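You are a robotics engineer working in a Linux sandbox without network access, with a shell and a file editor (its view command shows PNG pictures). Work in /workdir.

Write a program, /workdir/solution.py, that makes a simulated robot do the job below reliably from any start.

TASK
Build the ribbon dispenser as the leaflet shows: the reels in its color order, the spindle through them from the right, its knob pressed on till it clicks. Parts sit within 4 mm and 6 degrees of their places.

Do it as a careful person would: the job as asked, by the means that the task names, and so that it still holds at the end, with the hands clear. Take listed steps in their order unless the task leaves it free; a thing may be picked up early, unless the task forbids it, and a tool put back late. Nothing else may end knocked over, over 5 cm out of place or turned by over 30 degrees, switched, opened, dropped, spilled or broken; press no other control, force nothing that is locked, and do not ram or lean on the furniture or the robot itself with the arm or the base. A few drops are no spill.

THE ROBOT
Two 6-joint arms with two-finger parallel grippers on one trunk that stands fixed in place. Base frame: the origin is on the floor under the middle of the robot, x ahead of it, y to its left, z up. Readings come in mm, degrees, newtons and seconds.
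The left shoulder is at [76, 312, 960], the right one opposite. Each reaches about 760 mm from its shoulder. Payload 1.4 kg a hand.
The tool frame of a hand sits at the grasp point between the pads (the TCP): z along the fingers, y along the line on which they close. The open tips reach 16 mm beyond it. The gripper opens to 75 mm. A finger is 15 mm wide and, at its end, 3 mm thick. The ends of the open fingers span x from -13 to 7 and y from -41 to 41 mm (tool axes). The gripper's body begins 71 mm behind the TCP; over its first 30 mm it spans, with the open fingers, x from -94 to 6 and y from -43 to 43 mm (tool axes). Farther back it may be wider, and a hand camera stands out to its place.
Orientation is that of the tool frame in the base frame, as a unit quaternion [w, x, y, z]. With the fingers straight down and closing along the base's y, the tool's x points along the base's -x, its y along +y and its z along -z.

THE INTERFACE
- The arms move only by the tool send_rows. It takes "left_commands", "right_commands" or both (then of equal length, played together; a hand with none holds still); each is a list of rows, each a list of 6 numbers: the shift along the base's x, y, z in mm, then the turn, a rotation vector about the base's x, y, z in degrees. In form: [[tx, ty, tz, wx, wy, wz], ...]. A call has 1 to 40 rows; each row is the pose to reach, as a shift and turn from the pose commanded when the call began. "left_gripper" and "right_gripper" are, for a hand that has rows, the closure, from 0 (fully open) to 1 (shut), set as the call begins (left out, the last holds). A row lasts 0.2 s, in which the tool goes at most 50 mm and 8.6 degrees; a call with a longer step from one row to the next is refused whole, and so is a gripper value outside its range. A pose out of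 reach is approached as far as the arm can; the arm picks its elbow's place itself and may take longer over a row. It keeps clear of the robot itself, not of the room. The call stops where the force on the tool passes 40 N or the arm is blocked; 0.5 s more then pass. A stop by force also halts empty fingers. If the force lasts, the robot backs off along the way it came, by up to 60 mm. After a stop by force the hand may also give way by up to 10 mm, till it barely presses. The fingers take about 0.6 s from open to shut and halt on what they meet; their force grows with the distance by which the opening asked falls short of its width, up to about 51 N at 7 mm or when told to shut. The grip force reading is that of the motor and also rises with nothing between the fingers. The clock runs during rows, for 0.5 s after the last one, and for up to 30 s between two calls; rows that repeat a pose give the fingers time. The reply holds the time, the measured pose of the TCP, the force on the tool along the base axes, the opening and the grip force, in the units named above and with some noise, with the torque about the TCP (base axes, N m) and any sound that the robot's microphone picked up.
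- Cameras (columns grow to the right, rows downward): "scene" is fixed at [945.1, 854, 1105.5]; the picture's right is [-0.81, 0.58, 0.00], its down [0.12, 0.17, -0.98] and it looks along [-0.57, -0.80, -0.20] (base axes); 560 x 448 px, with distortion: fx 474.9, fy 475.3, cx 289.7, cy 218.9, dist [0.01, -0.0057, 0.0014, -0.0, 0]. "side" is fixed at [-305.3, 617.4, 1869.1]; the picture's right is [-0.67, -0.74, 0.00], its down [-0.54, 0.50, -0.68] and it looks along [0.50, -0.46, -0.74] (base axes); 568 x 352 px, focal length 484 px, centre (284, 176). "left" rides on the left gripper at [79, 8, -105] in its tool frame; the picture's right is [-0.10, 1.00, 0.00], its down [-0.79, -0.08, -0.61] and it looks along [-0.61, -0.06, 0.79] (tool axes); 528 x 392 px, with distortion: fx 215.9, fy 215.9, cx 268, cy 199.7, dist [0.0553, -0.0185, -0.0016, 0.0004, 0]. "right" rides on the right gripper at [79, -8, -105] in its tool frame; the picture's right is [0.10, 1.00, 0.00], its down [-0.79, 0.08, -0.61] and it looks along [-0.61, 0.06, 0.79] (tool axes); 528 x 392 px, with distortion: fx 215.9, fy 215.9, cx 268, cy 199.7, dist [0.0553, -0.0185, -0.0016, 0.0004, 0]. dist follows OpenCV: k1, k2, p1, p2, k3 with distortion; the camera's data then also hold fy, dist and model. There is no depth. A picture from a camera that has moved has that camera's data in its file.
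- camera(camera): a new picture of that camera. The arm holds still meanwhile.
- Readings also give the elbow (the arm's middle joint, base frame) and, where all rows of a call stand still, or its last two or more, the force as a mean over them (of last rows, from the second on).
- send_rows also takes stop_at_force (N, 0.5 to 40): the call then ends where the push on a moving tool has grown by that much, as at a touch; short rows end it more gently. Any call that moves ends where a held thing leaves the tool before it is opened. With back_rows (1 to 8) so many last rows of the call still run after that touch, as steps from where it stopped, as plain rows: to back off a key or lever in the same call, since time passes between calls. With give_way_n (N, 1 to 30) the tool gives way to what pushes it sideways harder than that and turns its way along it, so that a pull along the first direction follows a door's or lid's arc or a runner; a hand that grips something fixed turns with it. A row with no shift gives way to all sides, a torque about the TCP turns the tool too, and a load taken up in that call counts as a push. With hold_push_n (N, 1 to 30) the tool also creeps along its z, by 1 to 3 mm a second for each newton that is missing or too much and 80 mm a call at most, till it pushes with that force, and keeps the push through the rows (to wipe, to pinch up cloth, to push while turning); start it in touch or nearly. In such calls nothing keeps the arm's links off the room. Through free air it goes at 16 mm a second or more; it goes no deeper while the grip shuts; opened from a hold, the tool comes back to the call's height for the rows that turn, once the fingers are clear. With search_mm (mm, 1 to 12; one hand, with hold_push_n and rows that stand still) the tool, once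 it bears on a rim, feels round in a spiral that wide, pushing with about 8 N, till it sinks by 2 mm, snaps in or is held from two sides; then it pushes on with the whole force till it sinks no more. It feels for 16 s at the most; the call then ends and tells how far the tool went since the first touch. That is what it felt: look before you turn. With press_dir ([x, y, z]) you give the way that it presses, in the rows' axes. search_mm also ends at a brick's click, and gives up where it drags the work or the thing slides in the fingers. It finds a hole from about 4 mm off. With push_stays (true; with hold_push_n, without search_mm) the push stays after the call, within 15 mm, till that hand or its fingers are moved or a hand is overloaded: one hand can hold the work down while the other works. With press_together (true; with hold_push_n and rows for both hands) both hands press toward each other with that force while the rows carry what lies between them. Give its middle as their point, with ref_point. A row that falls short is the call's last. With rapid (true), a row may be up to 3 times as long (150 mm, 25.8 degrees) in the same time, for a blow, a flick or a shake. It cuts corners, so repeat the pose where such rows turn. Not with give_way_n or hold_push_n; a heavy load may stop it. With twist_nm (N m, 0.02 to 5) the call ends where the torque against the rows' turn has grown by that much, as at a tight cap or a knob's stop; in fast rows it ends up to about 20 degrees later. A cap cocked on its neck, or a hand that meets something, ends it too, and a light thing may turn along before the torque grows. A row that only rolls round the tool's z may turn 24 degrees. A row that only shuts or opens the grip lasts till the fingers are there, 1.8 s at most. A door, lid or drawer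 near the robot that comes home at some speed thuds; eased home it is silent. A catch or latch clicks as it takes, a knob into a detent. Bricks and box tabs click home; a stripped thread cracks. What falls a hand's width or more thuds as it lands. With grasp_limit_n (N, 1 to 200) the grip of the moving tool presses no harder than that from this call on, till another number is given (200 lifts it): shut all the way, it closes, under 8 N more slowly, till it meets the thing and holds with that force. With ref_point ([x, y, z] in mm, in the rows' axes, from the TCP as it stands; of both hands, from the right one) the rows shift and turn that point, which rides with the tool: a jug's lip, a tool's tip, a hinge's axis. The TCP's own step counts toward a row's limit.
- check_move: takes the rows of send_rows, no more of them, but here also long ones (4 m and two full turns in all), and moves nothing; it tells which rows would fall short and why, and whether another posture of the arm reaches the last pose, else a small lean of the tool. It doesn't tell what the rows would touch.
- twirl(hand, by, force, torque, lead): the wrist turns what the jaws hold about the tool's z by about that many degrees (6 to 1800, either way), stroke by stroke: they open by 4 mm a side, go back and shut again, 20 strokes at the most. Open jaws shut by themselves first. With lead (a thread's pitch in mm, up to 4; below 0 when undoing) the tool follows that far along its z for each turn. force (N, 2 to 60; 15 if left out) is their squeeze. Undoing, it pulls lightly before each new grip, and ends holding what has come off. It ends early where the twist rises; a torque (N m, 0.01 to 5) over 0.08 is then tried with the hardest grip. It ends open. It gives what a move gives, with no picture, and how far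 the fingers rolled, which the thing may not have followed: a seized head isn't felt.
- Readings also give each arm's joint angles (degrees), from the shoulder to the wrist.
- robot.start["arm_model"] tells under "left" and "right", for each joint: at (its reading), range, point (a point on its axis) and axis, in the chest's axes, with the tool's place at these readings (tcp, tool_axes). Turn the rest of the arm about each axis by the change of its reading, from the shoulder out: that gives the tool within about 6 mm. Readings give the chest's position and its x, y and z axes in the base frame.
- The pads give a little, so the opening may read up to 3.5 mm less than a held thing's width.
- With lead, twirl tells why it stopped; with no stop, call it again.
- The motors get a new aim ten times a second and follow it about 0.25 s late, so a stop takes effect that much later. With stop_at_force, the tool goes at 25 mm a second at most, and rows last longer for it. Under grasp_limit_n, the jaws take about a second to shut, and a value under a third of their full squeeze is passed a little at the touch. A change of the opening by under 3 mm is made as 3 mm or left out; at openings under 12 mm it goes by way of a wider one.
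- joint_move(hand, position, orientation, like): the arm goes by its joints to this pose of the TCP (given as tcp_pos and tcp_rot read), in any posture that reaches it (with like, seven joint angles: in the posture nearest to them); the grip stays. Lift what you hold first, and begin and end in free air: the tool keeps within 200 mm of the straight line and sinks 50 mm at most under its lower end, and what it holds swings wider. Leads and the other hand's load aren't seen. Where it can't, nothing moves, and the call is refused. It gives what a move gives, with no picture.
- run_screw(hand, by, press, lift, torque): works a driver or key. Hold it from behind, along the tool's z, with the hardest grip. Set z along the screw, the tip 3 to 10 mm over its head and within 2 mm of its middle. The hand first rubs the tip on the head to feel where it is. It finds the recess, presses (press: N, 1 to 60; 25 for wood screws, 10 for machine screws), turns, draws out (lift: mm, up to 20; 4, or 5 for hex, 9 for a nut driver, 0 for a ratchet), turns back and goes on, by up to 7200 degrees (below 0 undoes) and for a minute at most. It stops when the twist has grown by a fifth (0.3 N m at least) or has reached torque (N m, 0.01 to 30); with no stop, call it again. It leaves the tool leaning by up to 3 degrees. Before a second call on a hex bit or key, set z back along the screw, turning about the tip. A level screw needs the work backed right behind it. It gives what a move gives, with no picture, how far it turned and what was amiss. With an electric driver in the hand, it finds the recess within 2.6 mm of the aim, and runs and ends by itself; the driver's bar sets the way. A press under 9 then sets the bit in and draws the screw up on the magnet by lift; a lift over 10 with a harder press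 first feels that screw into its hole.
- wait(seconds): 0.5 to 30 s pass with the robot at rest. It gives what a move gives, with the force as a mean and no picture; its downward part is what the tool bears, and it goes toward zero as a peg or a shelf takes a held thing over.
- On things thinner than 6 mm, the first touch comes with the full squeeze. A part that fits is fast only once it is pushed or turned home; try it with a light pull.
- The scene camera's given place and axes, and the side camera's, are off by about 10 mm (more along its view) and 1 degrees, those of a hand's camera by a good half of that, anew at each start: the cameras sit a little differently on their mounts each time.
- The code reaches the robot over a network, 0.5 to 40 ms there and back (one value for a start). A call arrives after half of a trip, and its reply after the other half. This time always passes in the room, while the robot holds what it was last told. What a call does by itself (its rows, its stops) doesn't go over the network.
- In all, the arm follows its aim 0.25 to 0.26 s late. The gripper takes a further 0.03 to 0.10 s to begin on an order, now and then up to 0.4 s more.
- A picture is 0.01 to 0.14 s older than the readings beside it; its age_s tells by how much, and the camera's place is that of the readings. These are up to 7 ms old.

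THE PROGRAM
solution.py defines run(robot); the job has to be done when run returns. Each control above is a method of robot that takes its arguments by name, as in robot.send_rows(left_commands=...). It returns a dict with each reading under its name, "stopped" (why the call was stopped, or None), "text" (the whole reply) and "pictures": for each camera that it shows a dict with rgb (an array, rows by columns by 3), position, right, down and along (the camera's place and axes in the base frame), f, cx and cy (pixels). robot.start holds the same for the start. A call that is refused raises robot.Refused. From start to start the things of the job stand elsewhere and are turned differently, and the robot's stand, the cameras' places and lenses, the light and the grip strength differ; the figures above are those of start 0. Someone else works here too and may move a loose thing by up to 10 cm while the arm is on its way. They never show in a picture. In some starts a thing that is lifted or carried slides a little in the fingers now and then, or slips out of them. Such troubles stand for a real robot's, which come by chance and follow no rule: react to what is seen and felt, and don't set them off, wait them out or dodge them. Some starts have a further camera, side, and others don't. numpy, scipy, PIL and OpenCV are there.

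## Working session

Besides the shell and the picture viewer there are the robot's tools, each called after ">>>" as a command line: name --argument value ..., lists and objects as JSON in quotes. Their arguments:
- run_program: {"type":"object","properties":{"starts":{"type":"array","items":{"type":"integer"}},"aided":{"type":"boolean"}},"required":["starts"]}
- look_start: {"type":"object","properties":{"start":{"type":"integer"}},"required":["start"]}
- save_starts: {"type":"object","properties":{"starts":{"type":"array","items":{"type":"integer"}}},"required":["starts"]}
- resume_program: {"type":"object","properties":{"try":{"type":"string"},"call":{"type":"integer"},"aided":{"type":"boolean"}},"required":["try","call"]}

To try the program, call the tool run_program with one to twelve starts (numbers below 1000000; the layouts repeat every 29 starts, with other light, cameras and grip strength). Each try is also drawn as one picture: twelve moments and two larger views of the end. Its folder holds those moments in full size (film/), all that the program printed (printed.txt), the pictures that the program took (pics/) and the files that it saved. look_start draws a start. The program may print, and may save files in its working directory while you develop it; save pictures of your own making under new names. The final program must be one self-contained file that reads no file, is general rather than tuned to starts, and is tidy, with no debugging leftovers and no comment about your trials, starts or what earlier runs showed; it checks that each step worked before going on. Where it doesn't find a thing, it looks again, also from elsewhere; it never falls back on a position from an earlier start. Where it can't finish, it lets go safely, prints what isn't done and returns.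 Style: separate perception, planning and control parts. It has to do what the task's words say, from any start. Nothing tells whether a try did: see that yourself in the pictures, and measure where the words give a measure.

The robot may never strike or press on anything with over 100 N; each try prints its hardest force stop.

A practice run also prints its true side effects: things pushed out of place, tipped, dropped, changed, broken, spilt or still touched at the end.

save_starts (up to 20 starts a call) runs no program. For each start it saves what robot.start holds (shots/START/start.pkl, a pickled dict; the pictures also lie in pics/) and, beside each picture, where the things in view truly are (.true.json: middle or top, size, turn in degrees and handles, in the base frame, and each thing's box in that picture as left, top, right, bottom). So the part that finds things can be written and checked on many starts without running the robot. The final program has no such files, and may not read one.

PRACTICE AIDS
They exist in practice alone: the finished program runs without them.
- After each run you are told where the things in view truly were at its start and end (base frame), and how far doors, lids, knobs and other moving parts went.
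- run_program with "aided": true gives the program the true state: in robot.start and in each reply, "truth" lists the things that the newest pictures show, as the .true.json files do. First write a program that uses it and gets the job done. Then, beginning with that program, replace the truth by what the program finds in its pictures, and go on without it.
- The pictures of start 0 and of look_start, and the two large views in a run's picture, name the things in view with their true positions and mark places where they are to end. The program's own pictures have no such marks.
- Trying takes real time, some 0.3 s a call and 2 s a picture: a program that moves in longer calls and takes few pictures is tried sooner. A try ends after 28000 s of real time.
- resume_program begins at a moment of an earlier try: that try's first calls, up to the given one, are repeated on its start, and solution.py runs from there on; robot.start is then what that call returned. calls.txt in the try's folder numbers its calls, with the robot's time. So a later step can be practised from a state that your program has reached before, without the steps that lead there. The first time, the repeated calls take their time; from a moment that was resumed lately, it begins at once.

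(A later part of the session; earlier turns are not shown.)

```bash
cd /workdir && cat src/c_tkit.py src/g_watch.py src/n_moving.py src/o_scouting.py
```

```text
# ======================================================================================
# The kit, as the leaflet shows it. Round parts have z along their axis; the others have
# the axes that they end up with. Seats are given in the frame of the dispenser's base.
# ======================================================================================

SLOT_Y, PLATE_TOP, AXLE_HEIGHT, RAIL_HEIGHT, POCKET_PITCH = 82.0, 21.5, 53.5, 99.5, 28.0
HEAD_Y, KNOB_Y = -99.0, 99.0
REELS_FROM_LEFT = ("red", "yellow", "blue", "pink", "green")
ACROSS = turn(EX, -90)


def reel_shape(colour):
    def paint(points):
        radius = norm(points[:, :2])
        return np.where((abs(points[:, 2]) < 9.4) | (abs(radius - 19) < 5), colour, "grey")

    rings = [(circle(radius, 11 * s), s * EZ) for s in (1, -1) for radius in (8, 14, 24)]
    flanges = [(lathe((28, 9.5 * s), (28, 11 * s), count=48), "grey") for s in (1, -1)]
    return Shape([(lathe((26.8, -9.5), (26.8, 9.5), count=48), colour)] + flanges, rings, paint=paint)


BASE = Shape([(box([-40, 40], [-105, 105], [0, PLATE_TOP]), "wood"), (box([-32, 32], [-71.5, 71.5], [PLATE_TOP, 41.5]), "wood")],
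             [(rectangle([-15.5, 15.5], [y - 6, y + 6], PLATE_TOP), EZ) for y in (SLOT_Y, -SLOT_Y)], skin_step=10)
POST = Shape([(np.vstack([box([-25.5, 25.5], [-6, 6], [-32, 22.5]), box([-17, 17], [-6, 6], [40])]), "wood"),
              (box([-15, 15], [-5.5, 5.5], [-48, -32]), "wood"), (lathe((4, 40), (4, 48), (2.5, 52), count=16), "wood")],
             [(apply(ACROSS, circle(4.5, 6, 16)), EY), (apply(ACROSS, circle(5, -6, 16)), -EY)])
POST_SEATS = [pose([0, y, AXLE_HEIGHT]) for y in (-SLOT_Y, SLOT_Y)]
FRAME = Shape([(corners, "wood") for corners in BASE.pieces + [apply(T, POST.pieces[k]) for T in POST_SEATS for k in (0, 2)]],
              [(apply(T, line), normal) for T in POST_SEATS for line, normal in POST.marks], skin_step=8)
RAIL = Shape([(box([-15, 15], [-100, 100], [-6, 6]), "wood")],
             [(circle(4.5, 6 * s, 16) + y * EY, s * EZ) for s in (1, -1) for y in (SLOT_Y, -SLOT_Y)])
KNOB = Shape([(lathe((12, -10), (12, 8), (10, 10)), "brown")], skin_step=4)
SPINDLE = Shape([(lathe((10, -10), (12, -8), (12, 10)), "brown"), (lathe((4, 10), (4, 193), (2.5, 198.5), count=16), "grey")], skin_step=4)


def blocks(corners, places, colour="wood"):
    return Shape([(corners + [x, y, 0], colour) for x, y in places], skin_step=20)


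# What is fixed to the board: the holders of the posts, and the rests of the spindle and of the rail.
FIXTURES = [blocks(box([-22, 22], [-12, 12], [0, 15.5]), [(90, 200), (90, 280)]),
            blocks(box([-13, 13], [-6, 6], [0, 14]), [(-105.5, 40), (-105.5, -60)]),
            blocks(box([-22, 22], [-5, 5], [0, 8]), [(110, -240), (110, -340)])]
SPINDLE_ON_RESTS = shifted(ACROSS, [-105.5, -99.3, 16])
TABLE_TOP = -9.0

# The room in which the leaflet stands, leaning back behind the mat.
LEAFLET = Shape([(np.vstack([box([198, 420], [-275, 275], [TABLE_TOP]), box([290, 420], [-275, 275], [270])]), "grey")], skin_step=200)

# A grasp is a pose of the tool in the part's frame. final tells whether it is fit for seating the part.
Grasp = namedtuple("Grasp", "tool width final cost")


def pinches(centres, closing, first, angles, depths, width, final):
    """Grasps that close along one axis and come from several angles round it.

    centres are pairs of a point and its cost; depths are pairs of how far the fingertips pass that point and its cost.
    """
    grasps = []
    for (centre, far), angle, (depth, shallow), sign in itertools.product(centres, angles, depths, (1, -1)):
        axes = frame(apply(turn(closing, angle), first), sign * closing)
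        grasps.append(Grasp(pose(centre - axes @ [0, 0, 16 - depth], axes), width, final, far + shallow))
    return grasps


class Kind:
    """What one sort of part is like.

    symmetries: its turns that change nothing. rests: the poses in which it lies or stands on a level top.
    way_in: the direction, in the base's frame, in which it goes home; mouths: how far short of home it can be caught on a rim;
    tips: its points that have to find their way; aim: by how many mm and degrees they may miss.
    """

    def __init__(self, shape, colour, symmetries, rests, grasps=(), squeeze=200, way_in=-EZ, mouths=(0,), lead=25, tips=(), aim=None):
        self.shape, self.colour, self.symmetries, self.squeeze = shape, COLOURS.index(colour), symmetries, squeeze
        self.rests = np.array([shifted(T, -EZ * apply(T, shape.corners)[:, 2].min()) for T in rests])
        self.grasps, self.way_in, self.mouths, self.entry, self.lead = list(grasps), way_in, mouths, mouths[0], lead
        self.tips, self.aim = np.array(tips, float), aim
        self.round = len(symmetries) > 4

    def nearest(self, T, other):
        """Of the poses that look like T, the one turned least from the other."""
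        if self.round:
            axes = np.array([T[:3, :3] @ flip[:3, 2] for flip in self.symmetries])
            axis = axes[np.argmax(axes @ other[:3, 2])]
            return pose(origin(T), turn_onto(other[:3, 2], axis) @ other[:3, :3])
        alike = T @ self.symmetries
        return alike[np.argmin(norm(difference(alike, other)[:, 3:]))]


UPRIGHT, ROUND = np.eye(4), turn(EZ, np.arange(0, 360, 15.0))
FULL_CIRCLE = np.arange(-180, 180, 15.0)

BASE_KIND, FRAME_KIND = (Kind(shape, "wood", turn(EZ, np.array([0, 180.0])), [UPRIGHT]) for shape in (BASE, FRAME))
POST_KIND = Kind(
    POST, "wood", UPRIGHT[None], [UPRIGHT, turn(EX, 90), turn(EX, -90)],
    pinches([(18 * EZ, 0), (28 * EZ, 0.8)], EY, -EZ, np.arange(-90, 91, 10), [(18, 0)], 12, True)
    + pinches([(5 * EZ, 0.5)], EX, -EZ, FULL_CIRCLE, [(12, 0), (2.5, 1)], 52, False),
    mouths=(16,), tips=[(-13, 0, -48), (13, 0, -48)], aim=((0.45, 0.4, 3.5), (2.5, 2.5, 3)))
REEL_KINDS = {colour: Kind(
    reel_shape(colour), colour, np.concatenate([ROUND, ROUND @ turn(EX, 180)]), [UPRIGHT, turn(EX, 90)],
    pinches([(0 * EZ, 0.3)], EY, -EZ, (0, 15, 30, 45, 55, 90), [(7, 0)], 56, False)
    + pinches([(21 * EX, 0)], EZ, -EX, [0], [(6, 0)], 22, True)[:1],
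    squeeze=22, mouths=(19,), lead=45, tips=[(0, 0, 0)], aim=((1.5, 0.7, 3.5), (1.5, 20, 1.5))) for colour in REELS_FROM_LEFT}
SPINDLE_KIND = Kind(
    SPINDLE, "brown", ROUND, [turn(EX, 92.4)],
    pinches([(-2 * EZ, 0)], EY, EZ, np.arange(0, 121, 15), [(8, 0)], 24, True),
    way_in=EY, mouths=(187.5, 23.5), lead=18, tips=[(0, 0, 198.5)], aim=((0.9, 3.5, 0.9), (0.8, 20, 0.8)))
KNOB_KIND = Kind(
    KNOB, "brown", ROUND, [UPRIGHT, turn(EX, 90), turn(EX, 180)],
    pinches([(0 * EZ, 0)], EY, -EZ, np.arange(0, 181, 15), [(6, 0), (3, 0.6)], 24, True)
    + pinches([(0 * EZ, 0.5)], EZ, EX, [0], [(7, 0)], 20, False),
    way_in=-EY, mouths=(11,), lead=20, tips=[(0, 0, -10)], aim=((0.6, 3.5, 0.6), (2.5, 20, 2.5)))
RAIL_KIND = Kind(
    RAIL, "wood", turn(EZ, np.array([0, 180.0])), [UPRIGHT],
    pinches([(y * EY, (y / 70) ** 2) for y in (0, 30, 60, 85)], EX, -EZ, np.arange(-80, 81, 10), [(4, 0), (1.5, 0.5), (-1, 1.5)], 30, True)
    + pinches([(y * EY, 1 + (y / 70) ** 2) for y in (0, 45)], EZ, EX, FULL_CIRCLE, [(4, 0)], 12, True),
    mouths=(12,), tips=[(0, SLOT_Y, -6), (0, -SLOT_Y, -6)], aim=((0.9, 0.8, 3.5), (1.2, 2.5, 20)))


class Part:
    """A part of the kit: its seat, where it is over the board if that is known, and which arm holds it how."""

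    def __init__(self, name, kind, seat=None):
        self.name, self.kind, self.shape, self.seat = name, kind, kind.shape, seat
        self.lies, self.seated, self.doubtful = None, False, False
        self.holder = self.in_hand = self.grasp = None

    @property
    def pose(self):
        return self.holder.tool() @ self.in_hand if self.holder else self.lies


class Kit:
    """The base, and the other parts in the leaflet's order."""

    def __init__(self):
        self.base = Part("base", BASE_KIND)
        self.posts = [Part(f"{name} post", POST_KIND, seat) for name, seat in zip(("right", "left"), POST_SEATS)]
        self.reels = [Part(f"{colour} reel", REEL_KINDS[colour], shifted(ACROSS, [0, (2 - k) * POCKET_PITCH, AXLE_HEIGHT]))
                      for k, colour in enumerate(REELS_FROM_LEFT)]
        self.spindle = Part("spindle", SPINDLE_KIND, shifted(ACROSS, [0, HEAD_Y, AXLE_HEIGHT]))
        self.knob = Part("knob", KNOB_KIND, shifted(ACROSS, [0, KNOB_Y, AXLE_HEIGHT]))
        self.rail = Part("top rail", RAIL_KIND, pose(RAIL_HEIGHT * EZ))
        self.parts = self.posts + self.reels + [self.spindle, self.knob, self.rail]

    def home(self, part):
        return self.base.lies @ part.seat

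    def way_in(self, part):
        return self.base.lies[:3, :3] @ part.kind.way_in

    def progress(self, part):
        """How far a part is short of home along its way in, how far its tips are beside that way, and how far it is turned."""
        home = part.kind.nearest(self.home(part), part.pose)
        miss = apply(home, part.kind.tips) - apply(part.pose, part.kind.tips)
        return (miss @ self.way_in(part)).mean(), norm(np.cross(miss, self.way_in(part))).max(), norm(difference(home, part.pose)[3:])

    def guided(self, part):
        """Whether a part is some way into its seat."""
        short, aside, turned = self.progress(part)
        return -5 < short < part.kind.entry and aside < 6 and turned < 12

    def in_seat(self, part):
        short, aside, turned = self.progress(part)
        return abs(short) < 2.5 and aside < 3 and turned < 5

    def put(self, part, T):
        """Notes where a part lies. What is seated in the base goes with it."""
        if part is self.base and part.lies is not None:
            for other in self.parts:
                if other.seated and not other.holder:
                    other.lies = T @ inverse(part.lies) @ other.lies
        part.lies = T

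    def things(self, *without):
        """The shapes and poses of all that is known to be there, but for some parts."""
        parts = [part for part in [self.base] + self.parts if part not in without and part.pose is not None]
        return [(part.shape, part.pose) for part in parts] + [(shape, np.eye(4)) for shape in FIXTURES]
class Seen(Enum):
    THERE = "about where it was"
    HIDDEN = "too little in view to tell"
    GONE = "not where it was"


class Watch:
    """Takes pictures, and keeps what is known of the arms and of the kit in step with them."""

    def __init__(self, rig, kit):
        self.rig, self.kit = rig, kit

    def calibrate(self, sights):
        """Finds the board and each arm's errors from the first sights, a list for each arm."""
        models = [arm.model for arm in self.rig.arms]
        costs = [model.calibrate(own) for model, own in zip(models, sights)]
        if min(len(model.samples) for model in models) < 3:
            raise GiveUp("the mat's grid is not found")
        for model, own, shift in zip(models, sights, agree_on_squares(models, costs)):
            model.shift_board(shift)
            for q, way, picture in own:
                picture.pose = shifted(picture.pose, shift) if picture.located else model.camera(q, way)
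                picture.hands = hand_shapes(picture.pose @ inverse(model.mount), 75, False)

    def look(self, arm):
        sight = self.rig.sight(arm)
        picture, other = sight.picture, self.rig.other(arm)
        locate(picture, arm.model.camera(sight.q, sight.way))
        if picture.located:
            arm.model.learn(sight)
        picture.hands = hand_shapes(arm.tool(), arm.opening, False) + [body[:2] for body in arm_bodies(other, other.q, other.opening)]
        return picture

    def search(self, part, pictures):
        """Looks for a part that no hand holds anywhere in the pictures; tells whether it is found."""
        T = Search(part.kind, pictures, self.kit.things(part)).best(part.lies)
        if T is not None:
            self.kit.put(part, T if part.lies is None or part is not self.kit.base else part.kind.nearest(T, part.lies))
        return T is not None

    def _lying(self, part, kind, pictures, others):
        """The likeliest fit of a part that no hand holds, near where it was."""
        kit, T = self.kit, part.lies
        found = findings(kind, T, pictures, others)
        if part is not kit.base:
            found.append(Finding(kind, T, pictures, others, unmoved(kind), 0.1 if len(pictures) > 1 else 0.2))
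            found += seat_findings(kind, T, kit.home(part), kit.way_in(part), pictures, others) if kit.guided(part) else []
        if not most_likely(found).sure or part is kit.base and most_likely(found).support < 0.6:
            found += [finding for step in (EX, -EX, EY, -EY) for finding in findings(kind, shifted(T, 6 * step), pictures, others)]
        return most_likely(found)

    def follow(self, part, pictures):
        """Brings a part's pose up to date, in the hand if it is held. The base is seen together with its posts once they stand."""
        kit, T = self.kit, part.pose
        framed = part is kit.base and all(post.seated for post in kit.posts)
        kind, others = (FRAME_KIND, kit.things(part, *kit.posts)) if framed else (part.kind, kit.things(part))
        if not shows_enough(kind.shape, agreement(kind.shape, T, pictures, others)[1]):
            return Seen.HIDDEN
        best = held_finding(kind, T, part.holder.tool(), pictures, others) if part.holder else self._lying(part, kind, pictures, others)
        if not best.sure:
            return Seen.GONE
        if part.holder:
            part.in_hand = inverse(part.holder.tool()) @ kind.nearest(best.pose, T)
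        else:
            kit.put(part, kind.nearest(best.pose, T))
        return Seen.THERE
class Mover:
    """Moves the arms through free air."""

    def __init__(self, planner):
        self.planner, self.rig = planner, planner.rig

    def travel(self, arm, q, alone=True):
        """Takes an arm to these joint angles; alone, the other arm is parked first if it is in the way."""
        other = self.rig.other(arm)
        if alone and clearance(arm_bodies(arm, q[None], arm.opening, arm.load), self.planner.other_arm(arm, 50))[0] < FAR:
            self.park(other)
        way = self.planner.route(arm, q)
        if way is None and alone:
            self.park(other)
            way = self.planner.route(arm, q)
        if way is None:
            raise Setback(f"no clear way is found for the {arm.name} arm")
        arm.swing(way)

    def park(self, arm):
        rest = self.planner.rest(arm)
        if abs(arm.q - rest).max() > 3:
            self.travel(arm, rest, alone=False)

    def to_view(self, arm, points, hiding, beside=(), downward=40, later=()):
        """Takes an arm to where its camera sees these points well, while the other stays; tells whether it got there."""
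        for q in itertools.islice(self.planner.viewpoints(arm, points, hiding, beside, downward, later), 6):
            way = self.planner.route(arm, q)
            if way is not None:
                arm.swing(way)
                return True
        return False

    def open_hand(self, arm, widest):
        """Opens the fingers as far toward the widest as there is room."""
        openings = np.arange(arm.opening + 5, max(widest, arm.opening + 5) + 1, 2.0)
        obstacles = self.planner.obstacles(arm, arm.load) + self.planner.other_arm(arm, 0)
        gaps = clearance(hand_bodies(np.array([arm.tool()] * len(openings)), openings)[:2], obstacles)
        arm.relax()
        arm.grip(openings[max(np.sum(np.minimum.accumulate(gaps) > 3) - 1, 0)])

    def draw_back(self, arm, distance=STAND_OFF):
        """Takes the tool away from what it is near, along the clearest of a few straight lines."""
        tool = arm.tool()
        ways = unit([-tool[:3, 2], EZ - 2 * tool[:3, 2], EZ - tool[:3, 2] / 2, EZ, arm.side * EY, -EX])
        obstacles = self.planner.obstacles(arm) + self.planner.other_arm(arm, 0)
        costs = 0.3 * np.arange(len(ways))
        for k, way in enumerate(ways):
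            tools = shifted(tool, np.outer(np.linspace(0.15, 1, 6) * distance, way))
            gaps = clearance(arm_bodies(arm, arm.model.joints_for(tools), arm.opening, arm.load), obstacles)
            costs[k] += np.maximum(4 - gaps, 0).mean() + 100 * (arm.model.room(tools).min() < min(0.5, arm.model.room(tool) - 0.3))
        arm.line(shifted(tool, distance * ways[np.argmin(costs)]), free=False)
class Scout:
    """Carries the cameras to where they find the board and the parts."""

    # Tool poses of the first look round: x, y, z, yaw, tilt and roll for the left arm, mirrored for the right.
    SURVEY = ((340, 280, 1000, 0, 15, 0), (400, 300, 960, 10, 30, 25), (400, 200, 930, -15, 35, 0), (420, 130, 920, -40, 35, 0),
              (430, 150, 920, 0, 45, 0), (430, 230, 930, -20, 10, -40), (430, 260, 930, -20, 10, 45), (400, 300, 930, -60, 30, 0),
              (400, 380, 960, 0, 20, 0))
    # Places on the board that a search goes round.
    PLACES = np.array([(x, y, 0) for x in (-120, 20, 150) for y in (-380, -240, -90, 90, 240, 360)], float)

    def __init__(self, mover, watch):
        self.mover, self.watch, self.planner = mover, watch, mover.planner
        self.rig, self.kit = watch.rig, watch.kit

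    def survey(self):
        """Finds the board, and in the same pictures all the parts that they show well."""
        for arm in self.rig.arms:
            arm.jump(self.planner.rest(arm))
        sights = []
        for arm in self.rig.arms:
            sights.append([])
            for x, y, z, yaw, tilt, roll in self.SURVEY:
                arm.swing([joints_for(arm.side, aimed([x, y * arm.side, z], yaw * arm.side, tilt, roll * arm.side))[0]])
                sights[-1].append(self.rig.sight(arm))
            arm.swing([self.planner.rest(arm)])
        self.watch.calibrate(sights)
        pictures = [sight.picture for own in sights for sight in own]
        kit = self.kit
        for part in [kit.base, kit.rail] + kit.posts + kit.reels + [kit.spindle, kit.knob]:
            self.watch.search(part, pictures)
        kit.knob.doubtful = kit.rail.doubtful = True
        if all(post.lies is not None for post in kit.posts):
            kit.posts[0].lies, kit.posts[1].lies = sorted((post.lies for post in kit.posts), key=lambda T: T[1, 3])

    def pictures_of(self, points, count, *without):
        """Close pictures of some points from unlike sides, by whichever free arm is nearer."""
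        pictures = []
        free = sorted((arm for arm in self.rig.arms if not arm.load), key=lambda arm: norm(apply(arm.model.stand, [60, 300 * arm.side, 960]) - points.mean(0)))
        for _ in range(count):
            for arm in free:
                if not self.rig.other(arm).load:
                    self.mover.park(self.rig.other(arm))
                if self.mover.to_view(arm, points, self.kit.things(*without), [origin(p.pose) for p in pictures], 55):
                    pictures.append(self.watch.look(arm))
                    break
        return pictures

    def inspect(self, part):
        """Looks at a part closely from two sides, and finds it anew in those pictures."""
        pictures = self.pictures_of(apply(part.lies, part.shape.sketch), 2, part)
        if pictures and part is not self.kit.base and self.kit.guided(part) and self.watch.follow(part, pictures) is Seen.THERE:
            return True
        return bool(pictures) and self.watch.search(part, pictures)

    def inspect_held(self, part):
        """Looks at a held part with the other hand's camera; tells whether it is found in the fingers."""
        arm = part.holder
        other, pictures = self.rig.other(arm), [self.watch.look(arm)]
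        hiding = self.kit.things(part) + [body[:2] for body in arm_bodies(arm, arm.q, arm.opening)]
        for _ in range(2):
            if self.mover.to_view(other, apply(part.pose, part.shape.sketch), hiding, [origin(p.pose) for p in pictures], 30):
                pictures.append(self.watch.look(other))
        return self.watch.follow(part, pictures) is Seen.THERE

    def find(self, part, last_seen=None):
        """Looks for a part round where it was last seen, then all over the board."""
        start = np.zeros(3) if last_seen is None else origin(last_seen) * [1, 1, 0]
        places = self.PLACES[np.argsort(norm(self.PLACES - start))]
        pictures = []
        for place in ([] if last_seen is None else [start]) + list(places):
            part.lies = None
            pictures = pictures[-3:] + self.pictures_of(place + circle(70, 10, 8), 1, part)
            if pictures and self.watch.search(part, pictures) and self.inspect(part):
                return
        part.lies = None
        raise GiveUp(f"the {part.name} is not found")
```

```bash
cd /workdir && cat src/p_handling.py src/q_seating.py src/r_building.py
```

```text
class Handler:
    """Takes parts, passes them from hand to hand and lays them down."""

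    def __init__(self, mover, watch):
        self.mover, self.watch, self.planner = mover, watch, mover.planner
        self.rig, self.kit = watch.rig, watch.kit

    def _see(self, part, arm, tool):
        """Checks in a new picture that the part is where a pose of the tool, given in the part's frame, was planned for."""
        planned, pictures = part.pose, [self.watch.look(arm)]
        if self.watch.follow(part, pictures) is Seen.GONE:
            if part.holder and not pictures[0].located:
                raise Setback(f"the {part.name} is not seen in the other hand")
            if not part.holder and not part.seated and not self.watch.search(part, pictures):
                part.doubtful = True
                raise Setback(f"the {part.name} is not where it was")
        if not part.holder:
            part.lies = part.kind.nearest(part.lies, planned)
        change = difference(part.pose @ tool, planned @ tool)
        if norm(change[:3]) > 9 or norm(change[3:]) > 12:
            part.doubtful = not part.holder
            raise Setback(f"the {part.name} is {norm(change[:3]):.0f} mm and {norm(change[3:]):.0f} degrees from where it was")

    def grasp(self, part, arm, grasp, alone=True):
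        """Closes a hand on a part, where it lies or as the other hand holds it."""
        if abs(arm.opening - open_width(grasp)) > 3:
            arm.grip(open_width(grasp))
        self.mover.travel(arm, arm.model.joints_for(backed(part.pose @ grasp.tool, STAND_OFF)), alone)
        self._see(part, arm, grasp.tool)
        arm.line(part.pose @ grasp.tool)
        self._see(part, arm, grasp.tool)
        tool = part.pose @ grasp.tool
        arm.settle(tool, [(0, 0, 8)], tolerances(tool, (1.8, 1.5, 1.5), (2.5, 3, 2.5)), 4)
        T = part.pose
        arm.grip(0, part.kind.squeeze)
        if not -4.5 < arm.opening - grasp.width < 3:
            part.doubtful = not part.holder
            raise Setback(f"the fingers stand {arm.opening:.0f} mm apart on the {part.name}")
        if part.holder:
            self.let_go(part)
        arm.load, part.holder, part.grasp, part.seated = part, arm, grasp, False
        part.in_hand = squared(inverse(arm.tool()) @ T, grasp)

    def let_go(self, part):
        arm = part.holder
        self.mover.open_hand(arm, open_width(part.grasp, 16))
        part.lies, part.holder, arm.load = part.pose, None, None
        self.mover.draw_back(arm)

    def measure_hold(self, part):
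        if self.watch.follow(part, [self.watch.look(part.holder)]) is Seen.GONE:
            part.doubtful = True
            raise Setback(f"the {part.name} is not seen in the hand")

    def pick(self, part, hold, way_out):
        self.grasp(part, hold.arm, hold.grasp)
        hold.arm.line(shifted(hold.arm.tool(), way_out), free=False)
        self.measure_hold(part)

    def hand_over(self, part, taker, station):
        giver = part.holder
        self.mover.travel(giver, giver.model.joints_for(station @ inverse(part.in_hand)))
        self.measure_hold(part)
        self.grasp(part, taker.arm, taker.grasp, alone=False)
        self.measure_hold(part)

    def lay_down(self, part, station):
        arm = part.holder
        self.mover.travel(arm, arm.model.joints_for(shifted(station, LIFT * EZ) @ inverse(part.in_hand)))
        self.watch.follow(part, [self.watch.look(arm)])
        arm.line(shifted(station, 0.5 * EZ) @ inverse(part.in_hand), free=False)
        self.let_go(part)
        part.doubtful = self.watch.follow(part, [self.watch.look(arm)]) is not Seen.THERE

    def rake(self, part):
        """Draws a part that no grasp reaches nearer with the shut fingertips."""
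        arm, start, end = Transfer(self.planner, part).raking()
        arm.grip(0, 10)
        self.mover.travel(arm, arm.model.joints_for(shifted(start, LIFT * EZ)))
        self._see(part, arm, inverse(part.lies) @ start)
        arm.line(start)
        arm.settle(start, [(0, 0, 16)], tolerances(np.eye(4), (2.5, 2.5, 1.2), (3, 3, 3)), 3)
        stroke = origin(end) - origin(start)
        part.lies, part.doubtful = shifted(part.lies, stroke / 3), True
        arm.line(end, step=5, free=False)
        arm.line(shifted(arm.tool(), 1.5 * LIFT * EZ - 8 * unit(stroke)), free=False)

    def put_aside(self, part):
        """Lays a part on the mat, if it is held."""
        if part.holder:
            self.lay_down(part, Transfer(self.planner, part).spot_aside())
            part.doubtful = True


def squared(in_hand, grasp):
    """A part's pose in the hand once the pads have centred it and lie on it."""
    closing, middle = grasp.tool[:3, 1], origin(grasp.tool)
    centre = apply(in_hand, middle)
    return pose(centre * [1, 0, 1], turn_onto(in_hand[:3, :3] @ closing, EY) @ in_hand[:3, :3]) @ pose(-middle)
class Seater:
    """Puts a held part into its seat, watched by both hand cameras."""

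    HOVER = 5.0
    PRESS_FORCES = (3, 6, 9, 12, 15, 18, 22, 26, 30, 34)

    def __init__(self, handler):
        self.handler, self.mover, self.watch, self.planner = handler, handler.mover, handler.watch, handler.planner
        self.rig, self.kit = handler.rig, handler.kit

    def short(self, part):
        return self.kit.progress(part)[0]

    def goal(self, part, short, aside=np.zeros(3)):
        """The tool's pose with the part on its way in, so far short of home and with its tips so far aside."""
        way_in = self.kit.way_in(part)
        T = shifted(part.kind.nearest(self.kit.home(part), part.pose), -short * way_in)
        if part is self.kit.spindle:
            T = nudged(T, np.r_[0 * aside, np.degrees(np.cross(way_in, aside)) / norm(part.kind.tips[0])])
        else:
            T = shifted(T, aside)
        return T @ inverse(part.in_hand)

    def measure(self, eyes, *things):
        """Brings the base, and some other things, up to date from new pictures; tells whether they all show."""
        pictures, shown = [self.watch.look(arm) for arm in eyes], True
        for thing in (self.kit.base, *things):
            seen = self.watch.follow(thing, pictures)
            if seen is Seen.GONE:
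                thing.doubtful = True
                raise Setback(f"the {thing.name} is not seen where it should be")
            shown &= seen is Seen.THERE
        return shown

    def come_near(self, part):
        """Carries the part to before its seat, and the other hand's camera to where it sees both. Gives the arms that look."""
        arm, kind = part.holder, part.kind
        other = self.rig.other(arm)
        tool, _ = Transfer(self.planner, part).seat_for(arm, part.grasp._replace(tool=inverse(part.in_hand)))
        self.mover.travel(arm, arm.model.joints_for(shifted(tool, -self.kit.way_in(part) * (kind.entry + kind.lead))))
        near_tips = part.shape.skin[norm(part.shape.skin[:, None] - kind.tips).min(1) < 100]
        points = apply(self.goal(part, kind.entry + 10) @ part.in_hand, np.vstack([near_tips[::1 + len(near_tips) // 20], kind.tips.repeat(4, 0)]))
        hiding = self.kit.things(part) + [body[:2] for body in arm_bodies(arm, arm.q, arm.opening)]
        later = [self.goal(part, short) for short in (-10, kind.entry / 2)] + [backed(self.goal(part, 0), STAND_OFF)]
        seen = self.mover.to_view(other, points, hiding, [origin(arm.tool() @ arm.model.mount)], 35, arm.model.joints_for(np.array(later)))
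        eyes = [arm] + [other] * seen
        self.measure(eyes, part)
        if not np.isfinite(Transfer(self.planner, part).seat_for(arm, part.grasp._replace(tool=inverse(part.in_hand)))[1]):
            raise Setback(f"the {part.name} can't be seated as it is held")
        return eyes

    def aim(self, part, mouth, aside):
        """Brings the part to where a stroke of one joint takes it into a mouth; gives that stroke for each mm."""
        arm, kind, way_in = part.holder, part.kind, self.kit.way_in(part)
        stroke, slant = arm.stroke_for(apply(part.pose, kind.tips).mean(0), way_in)
        target = shifted(self.goal(part, mouth, aside), -self.HOVER * slant)
        metric = tolerances(self.kit.base.lies, *kind.aim)
        metric[:3, :3] = metric[:3, :3] @ (np.eye(3) + np.outer(way_in - slant, way_in))
        if norm(difference(target, arm.tool()) * [1, 1, 1, 2, 2, 2]) > 8:
            arm.line(target, free=mouth == kind.entry)
        arm.settle(target, apply(part.in_hand, kind.tips), metric, 10)
        return stroke

    def enter(self, part, eyes, mouth):
        """Finds the way into a mouth; where the part lands on its rim it is drawn back and aimed anew, a little to one side.

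        The loose base gives way to a level push, so there only pictures tell whether the part went in.
        """
        arm, kind = part.holder, part.kind
        in_view = [part] * (mouth == kind.entry)
        for aside in [np.zeros(3), *spiral(kind.way_in, 9) * kind.aim[0] * 1.2]:
            self.aim(part, mouth, aside)
            self.measure(eyes, *in_view)
            stroke = self.aim(part, mouth, aside)
            inside = arm.q + stroke * (self.short(part) - mouth + 1.5)
            onward = arm.straight(arm.model.frames(inside, arm.way)[6], self.goal(part, mouth - 9), 4)
            arm.follow([*eased(arm.q, inside, 4), inside, *onward], free=False)
            if part is self.kit.spindle and not self.measure(eyes):
                raise Setback("no picture shows whether the spindle goes in")
            if self.short(part) < mouth - 4:
                return
            arm.line(self.goal(part, mouth + self.HOVER), free=False)
        raise Setback(f"the {part.name} does not find its way in")

    def push_home(self, part):
        for beyond in (1, 4, 8):
            part.holder.line(self.goal(part, -beyond), step=4, free=False)
            if self.short(part) < 1.5:
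                break

    def back_up(self, arm):
        """Takes hold of the spindle's head, so that the knob has something to be pressed against."""
        spindle = self.kit.spindle
        self.handler.grasp(spindle, arm, Transfer(self.planner, spindle).hold_in_seat(arm), alone=False)
        spindle.seated = True
        arm.relax()

    def press(self, knob):
        """Presses knob and spindle together, harder and harder, until the knob clicks."""
        way = self.kit.way_in(knob)
        pushes = {knob.holder: way, self.kit.spindle.holder: -way}
        starts = {arm: (arm.q, arm.bend(push, origin(arm.load.pose)), origin(arm.load.pose)) for arm, push in pushes.items()}
        last = 0
        for force in self.PRESS_FORCES:
            ramp = np.linspace(last, force, 4)[[1, 2, 3, 3]]
            self.rig.send({arm: [arm.leading(q, np.clip(2 * bend, -1, 1)) + f * bend for f in ramp] for arm, (q, bend, _) in starts.items()})
            last, knob.seated = force, self.rig.clicked
            if self.rig.clicked or max(norm(origin(arm.load.pose) - place) for arm, (_, _, place) in starts.items()) > 15:
                break
        self.rig.send({arm: np.linspace(arm.command, arm.resting(arm.q), 5)[1:] for arm in starts})
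        if not self.rig.clicked:
            raise Setback("the knob does not click")

    def seat(self, part):
        eyes = self.come_near(part)
        if part is self.kit.knob:
            self.back_up(self.rig.other(part.holder))
            self.rig.clicked = False
            self.enter(part, eyes[:1], part.kind.entry)
            self.press(part)
            for held in (self.kit.spindle, part):
                self.handler.let_go(held)
                held.lies = held.kind.nearest(self.kit.home(held), held.lies)
        else:
            for mouth in part.kind.mouths:
                self.enter(part, eyes, mouth)
            self.push_home(part)
            self.handler.let_go(part)
        self.check(part, eyes)

    def check(self, part, eyes):
        pictures = [self.watch.look(arm) for arm in eyes]
        self.watch.follow(self.kit.base, pictures)
        if part is self.kit.knob:
            self.watch.follow(self.kit.spindle, pictures)
        seen = self.watch.follow(part, pictures)
        part.seated = part.seated or seen is Seen.THERE and self.kit.in_seat(part)
        if not part.seated:
            part.doubtful = True
            raise Setback(f"the {part.name} is not seen in its seat")


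class Builder:
    """Goes through the leaflet's steps."""

    ATTEMPTS = 8

    def __init__(self, robot):
        self.rig, self.kit = Rig(robot), Kit()
        self.planner, self.watch = Planner(self.rig, self.kit), Watch(self.rig, self.kit)
        self.mover = Mover(self.planner)
        self.scout, self.handler = Scout(self.mover, self.watch), Handler(self.mover, self.watch)
        self.seater = Seater(self.handler)

    def bring(self, part):
        """Takes the part, changes the hold until one suits its seat, and seats it."""
        for changes in range(6):
            transfer = Transfer(self.planner, part)
            try:
                hold, change, _ = transfer.plan(changes)
            except OutOfReach:
                (self.handler.put_aside if part.holder else self.handler.rake)(part)
                self.refresh(part)
                continue
            if not part.holder:
                self.handler.pick(part, hold, transfer.way_out())
            if change is None:
                return self.seater.seat(part)
            taker, station, in_air = change
            if in_air:
                self.handler.hand_over(part, taker, station)
            else:
                self.handler.lay_down(part, station)
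        raise Setback(f"the {part.name} comes no nearer its seat")

    def recover(self):
        """After a setback: notes what the hands still hold, and takes them into free air."""
        kit = self.kit
        for arm in self.rig.arms:
            part = arm.load
            if part and arm.opening < part.grasp.width - 4.5:
                part.lies, part.doubtful, part.holder, arm.load = part.pose, True, None, None
            elif part and part.seated:
                self.handler.let_go(part)
            elif part and kit.guided(part):
                arm.line(shifted(arm.tool(), Transfer(self.planner, part).way_out()), free=False)
            if not arm.load and arm.opening < 70:
                self.mover.open_hand(arm, arm.opening + 30)
            if self.planner.gauge(arm)(arm.q[None])[0] < 8:
                self.mover.draw_back(arm)

    def refresh(self, part):
        """Makes sure of where the base and the part are."""
        if part.holder and part.doubtful and not self.scout.inspect_held(part):
            self.handler.put_aside(part)
        for thing in (self.kit.base, part):
            if not thing.holder and (thing.lies is None or thing.doubtful and not self.scout.inspect(thing)):
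                self.scout.find(thing, thing.lies)
            thing.doubtful = False
        part.seated = not part.holder and self.kit.in_seat(part) and (part is not self.kit.knob or self.rig.clicked)

    def fit(self, part):
        for attempt in range(self.ATTEMPTS):
            try:
                if attempt:
                    self.recover()
                if not part.seated:
                    self.refresh(part)
                if not part.seated:
                    self.bring(part)
                return
            except Setback as setback:
                print(f"{part.name}: {setback}")
        raise GiveUp(f"the {part.name} is not fitted")

    def build(self):
        self.scout.survey()
        for part in self.kit.parts:
            self.fit(part)

    def withdraw(self):
        """Lays down whatever is still held and takes both hands clear."""
        steps = [self.recover] + [partial(self.handler.put_aside, part) for part in self.kit.parts] + [partial(self.mover.park, arm) for arm in self.rig.arms]
        for step in steps:
            try:
                step()
            except Setback as setback:
                print(f"while withdrawing: {setback}")


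def run(robot):
    builder = Builder(robot)
    try:
        builder.build()
    except (GiveUp, Setback) as reason:
        print(f"Giving up: {reason}.")
    builder.withdraw()
    missing = [part.name for part in builder.kit.parts if not part.seated]
    print(f"Not done: {', '.join(missing)}." if missing else "The ribbon dispenser is built.")
```

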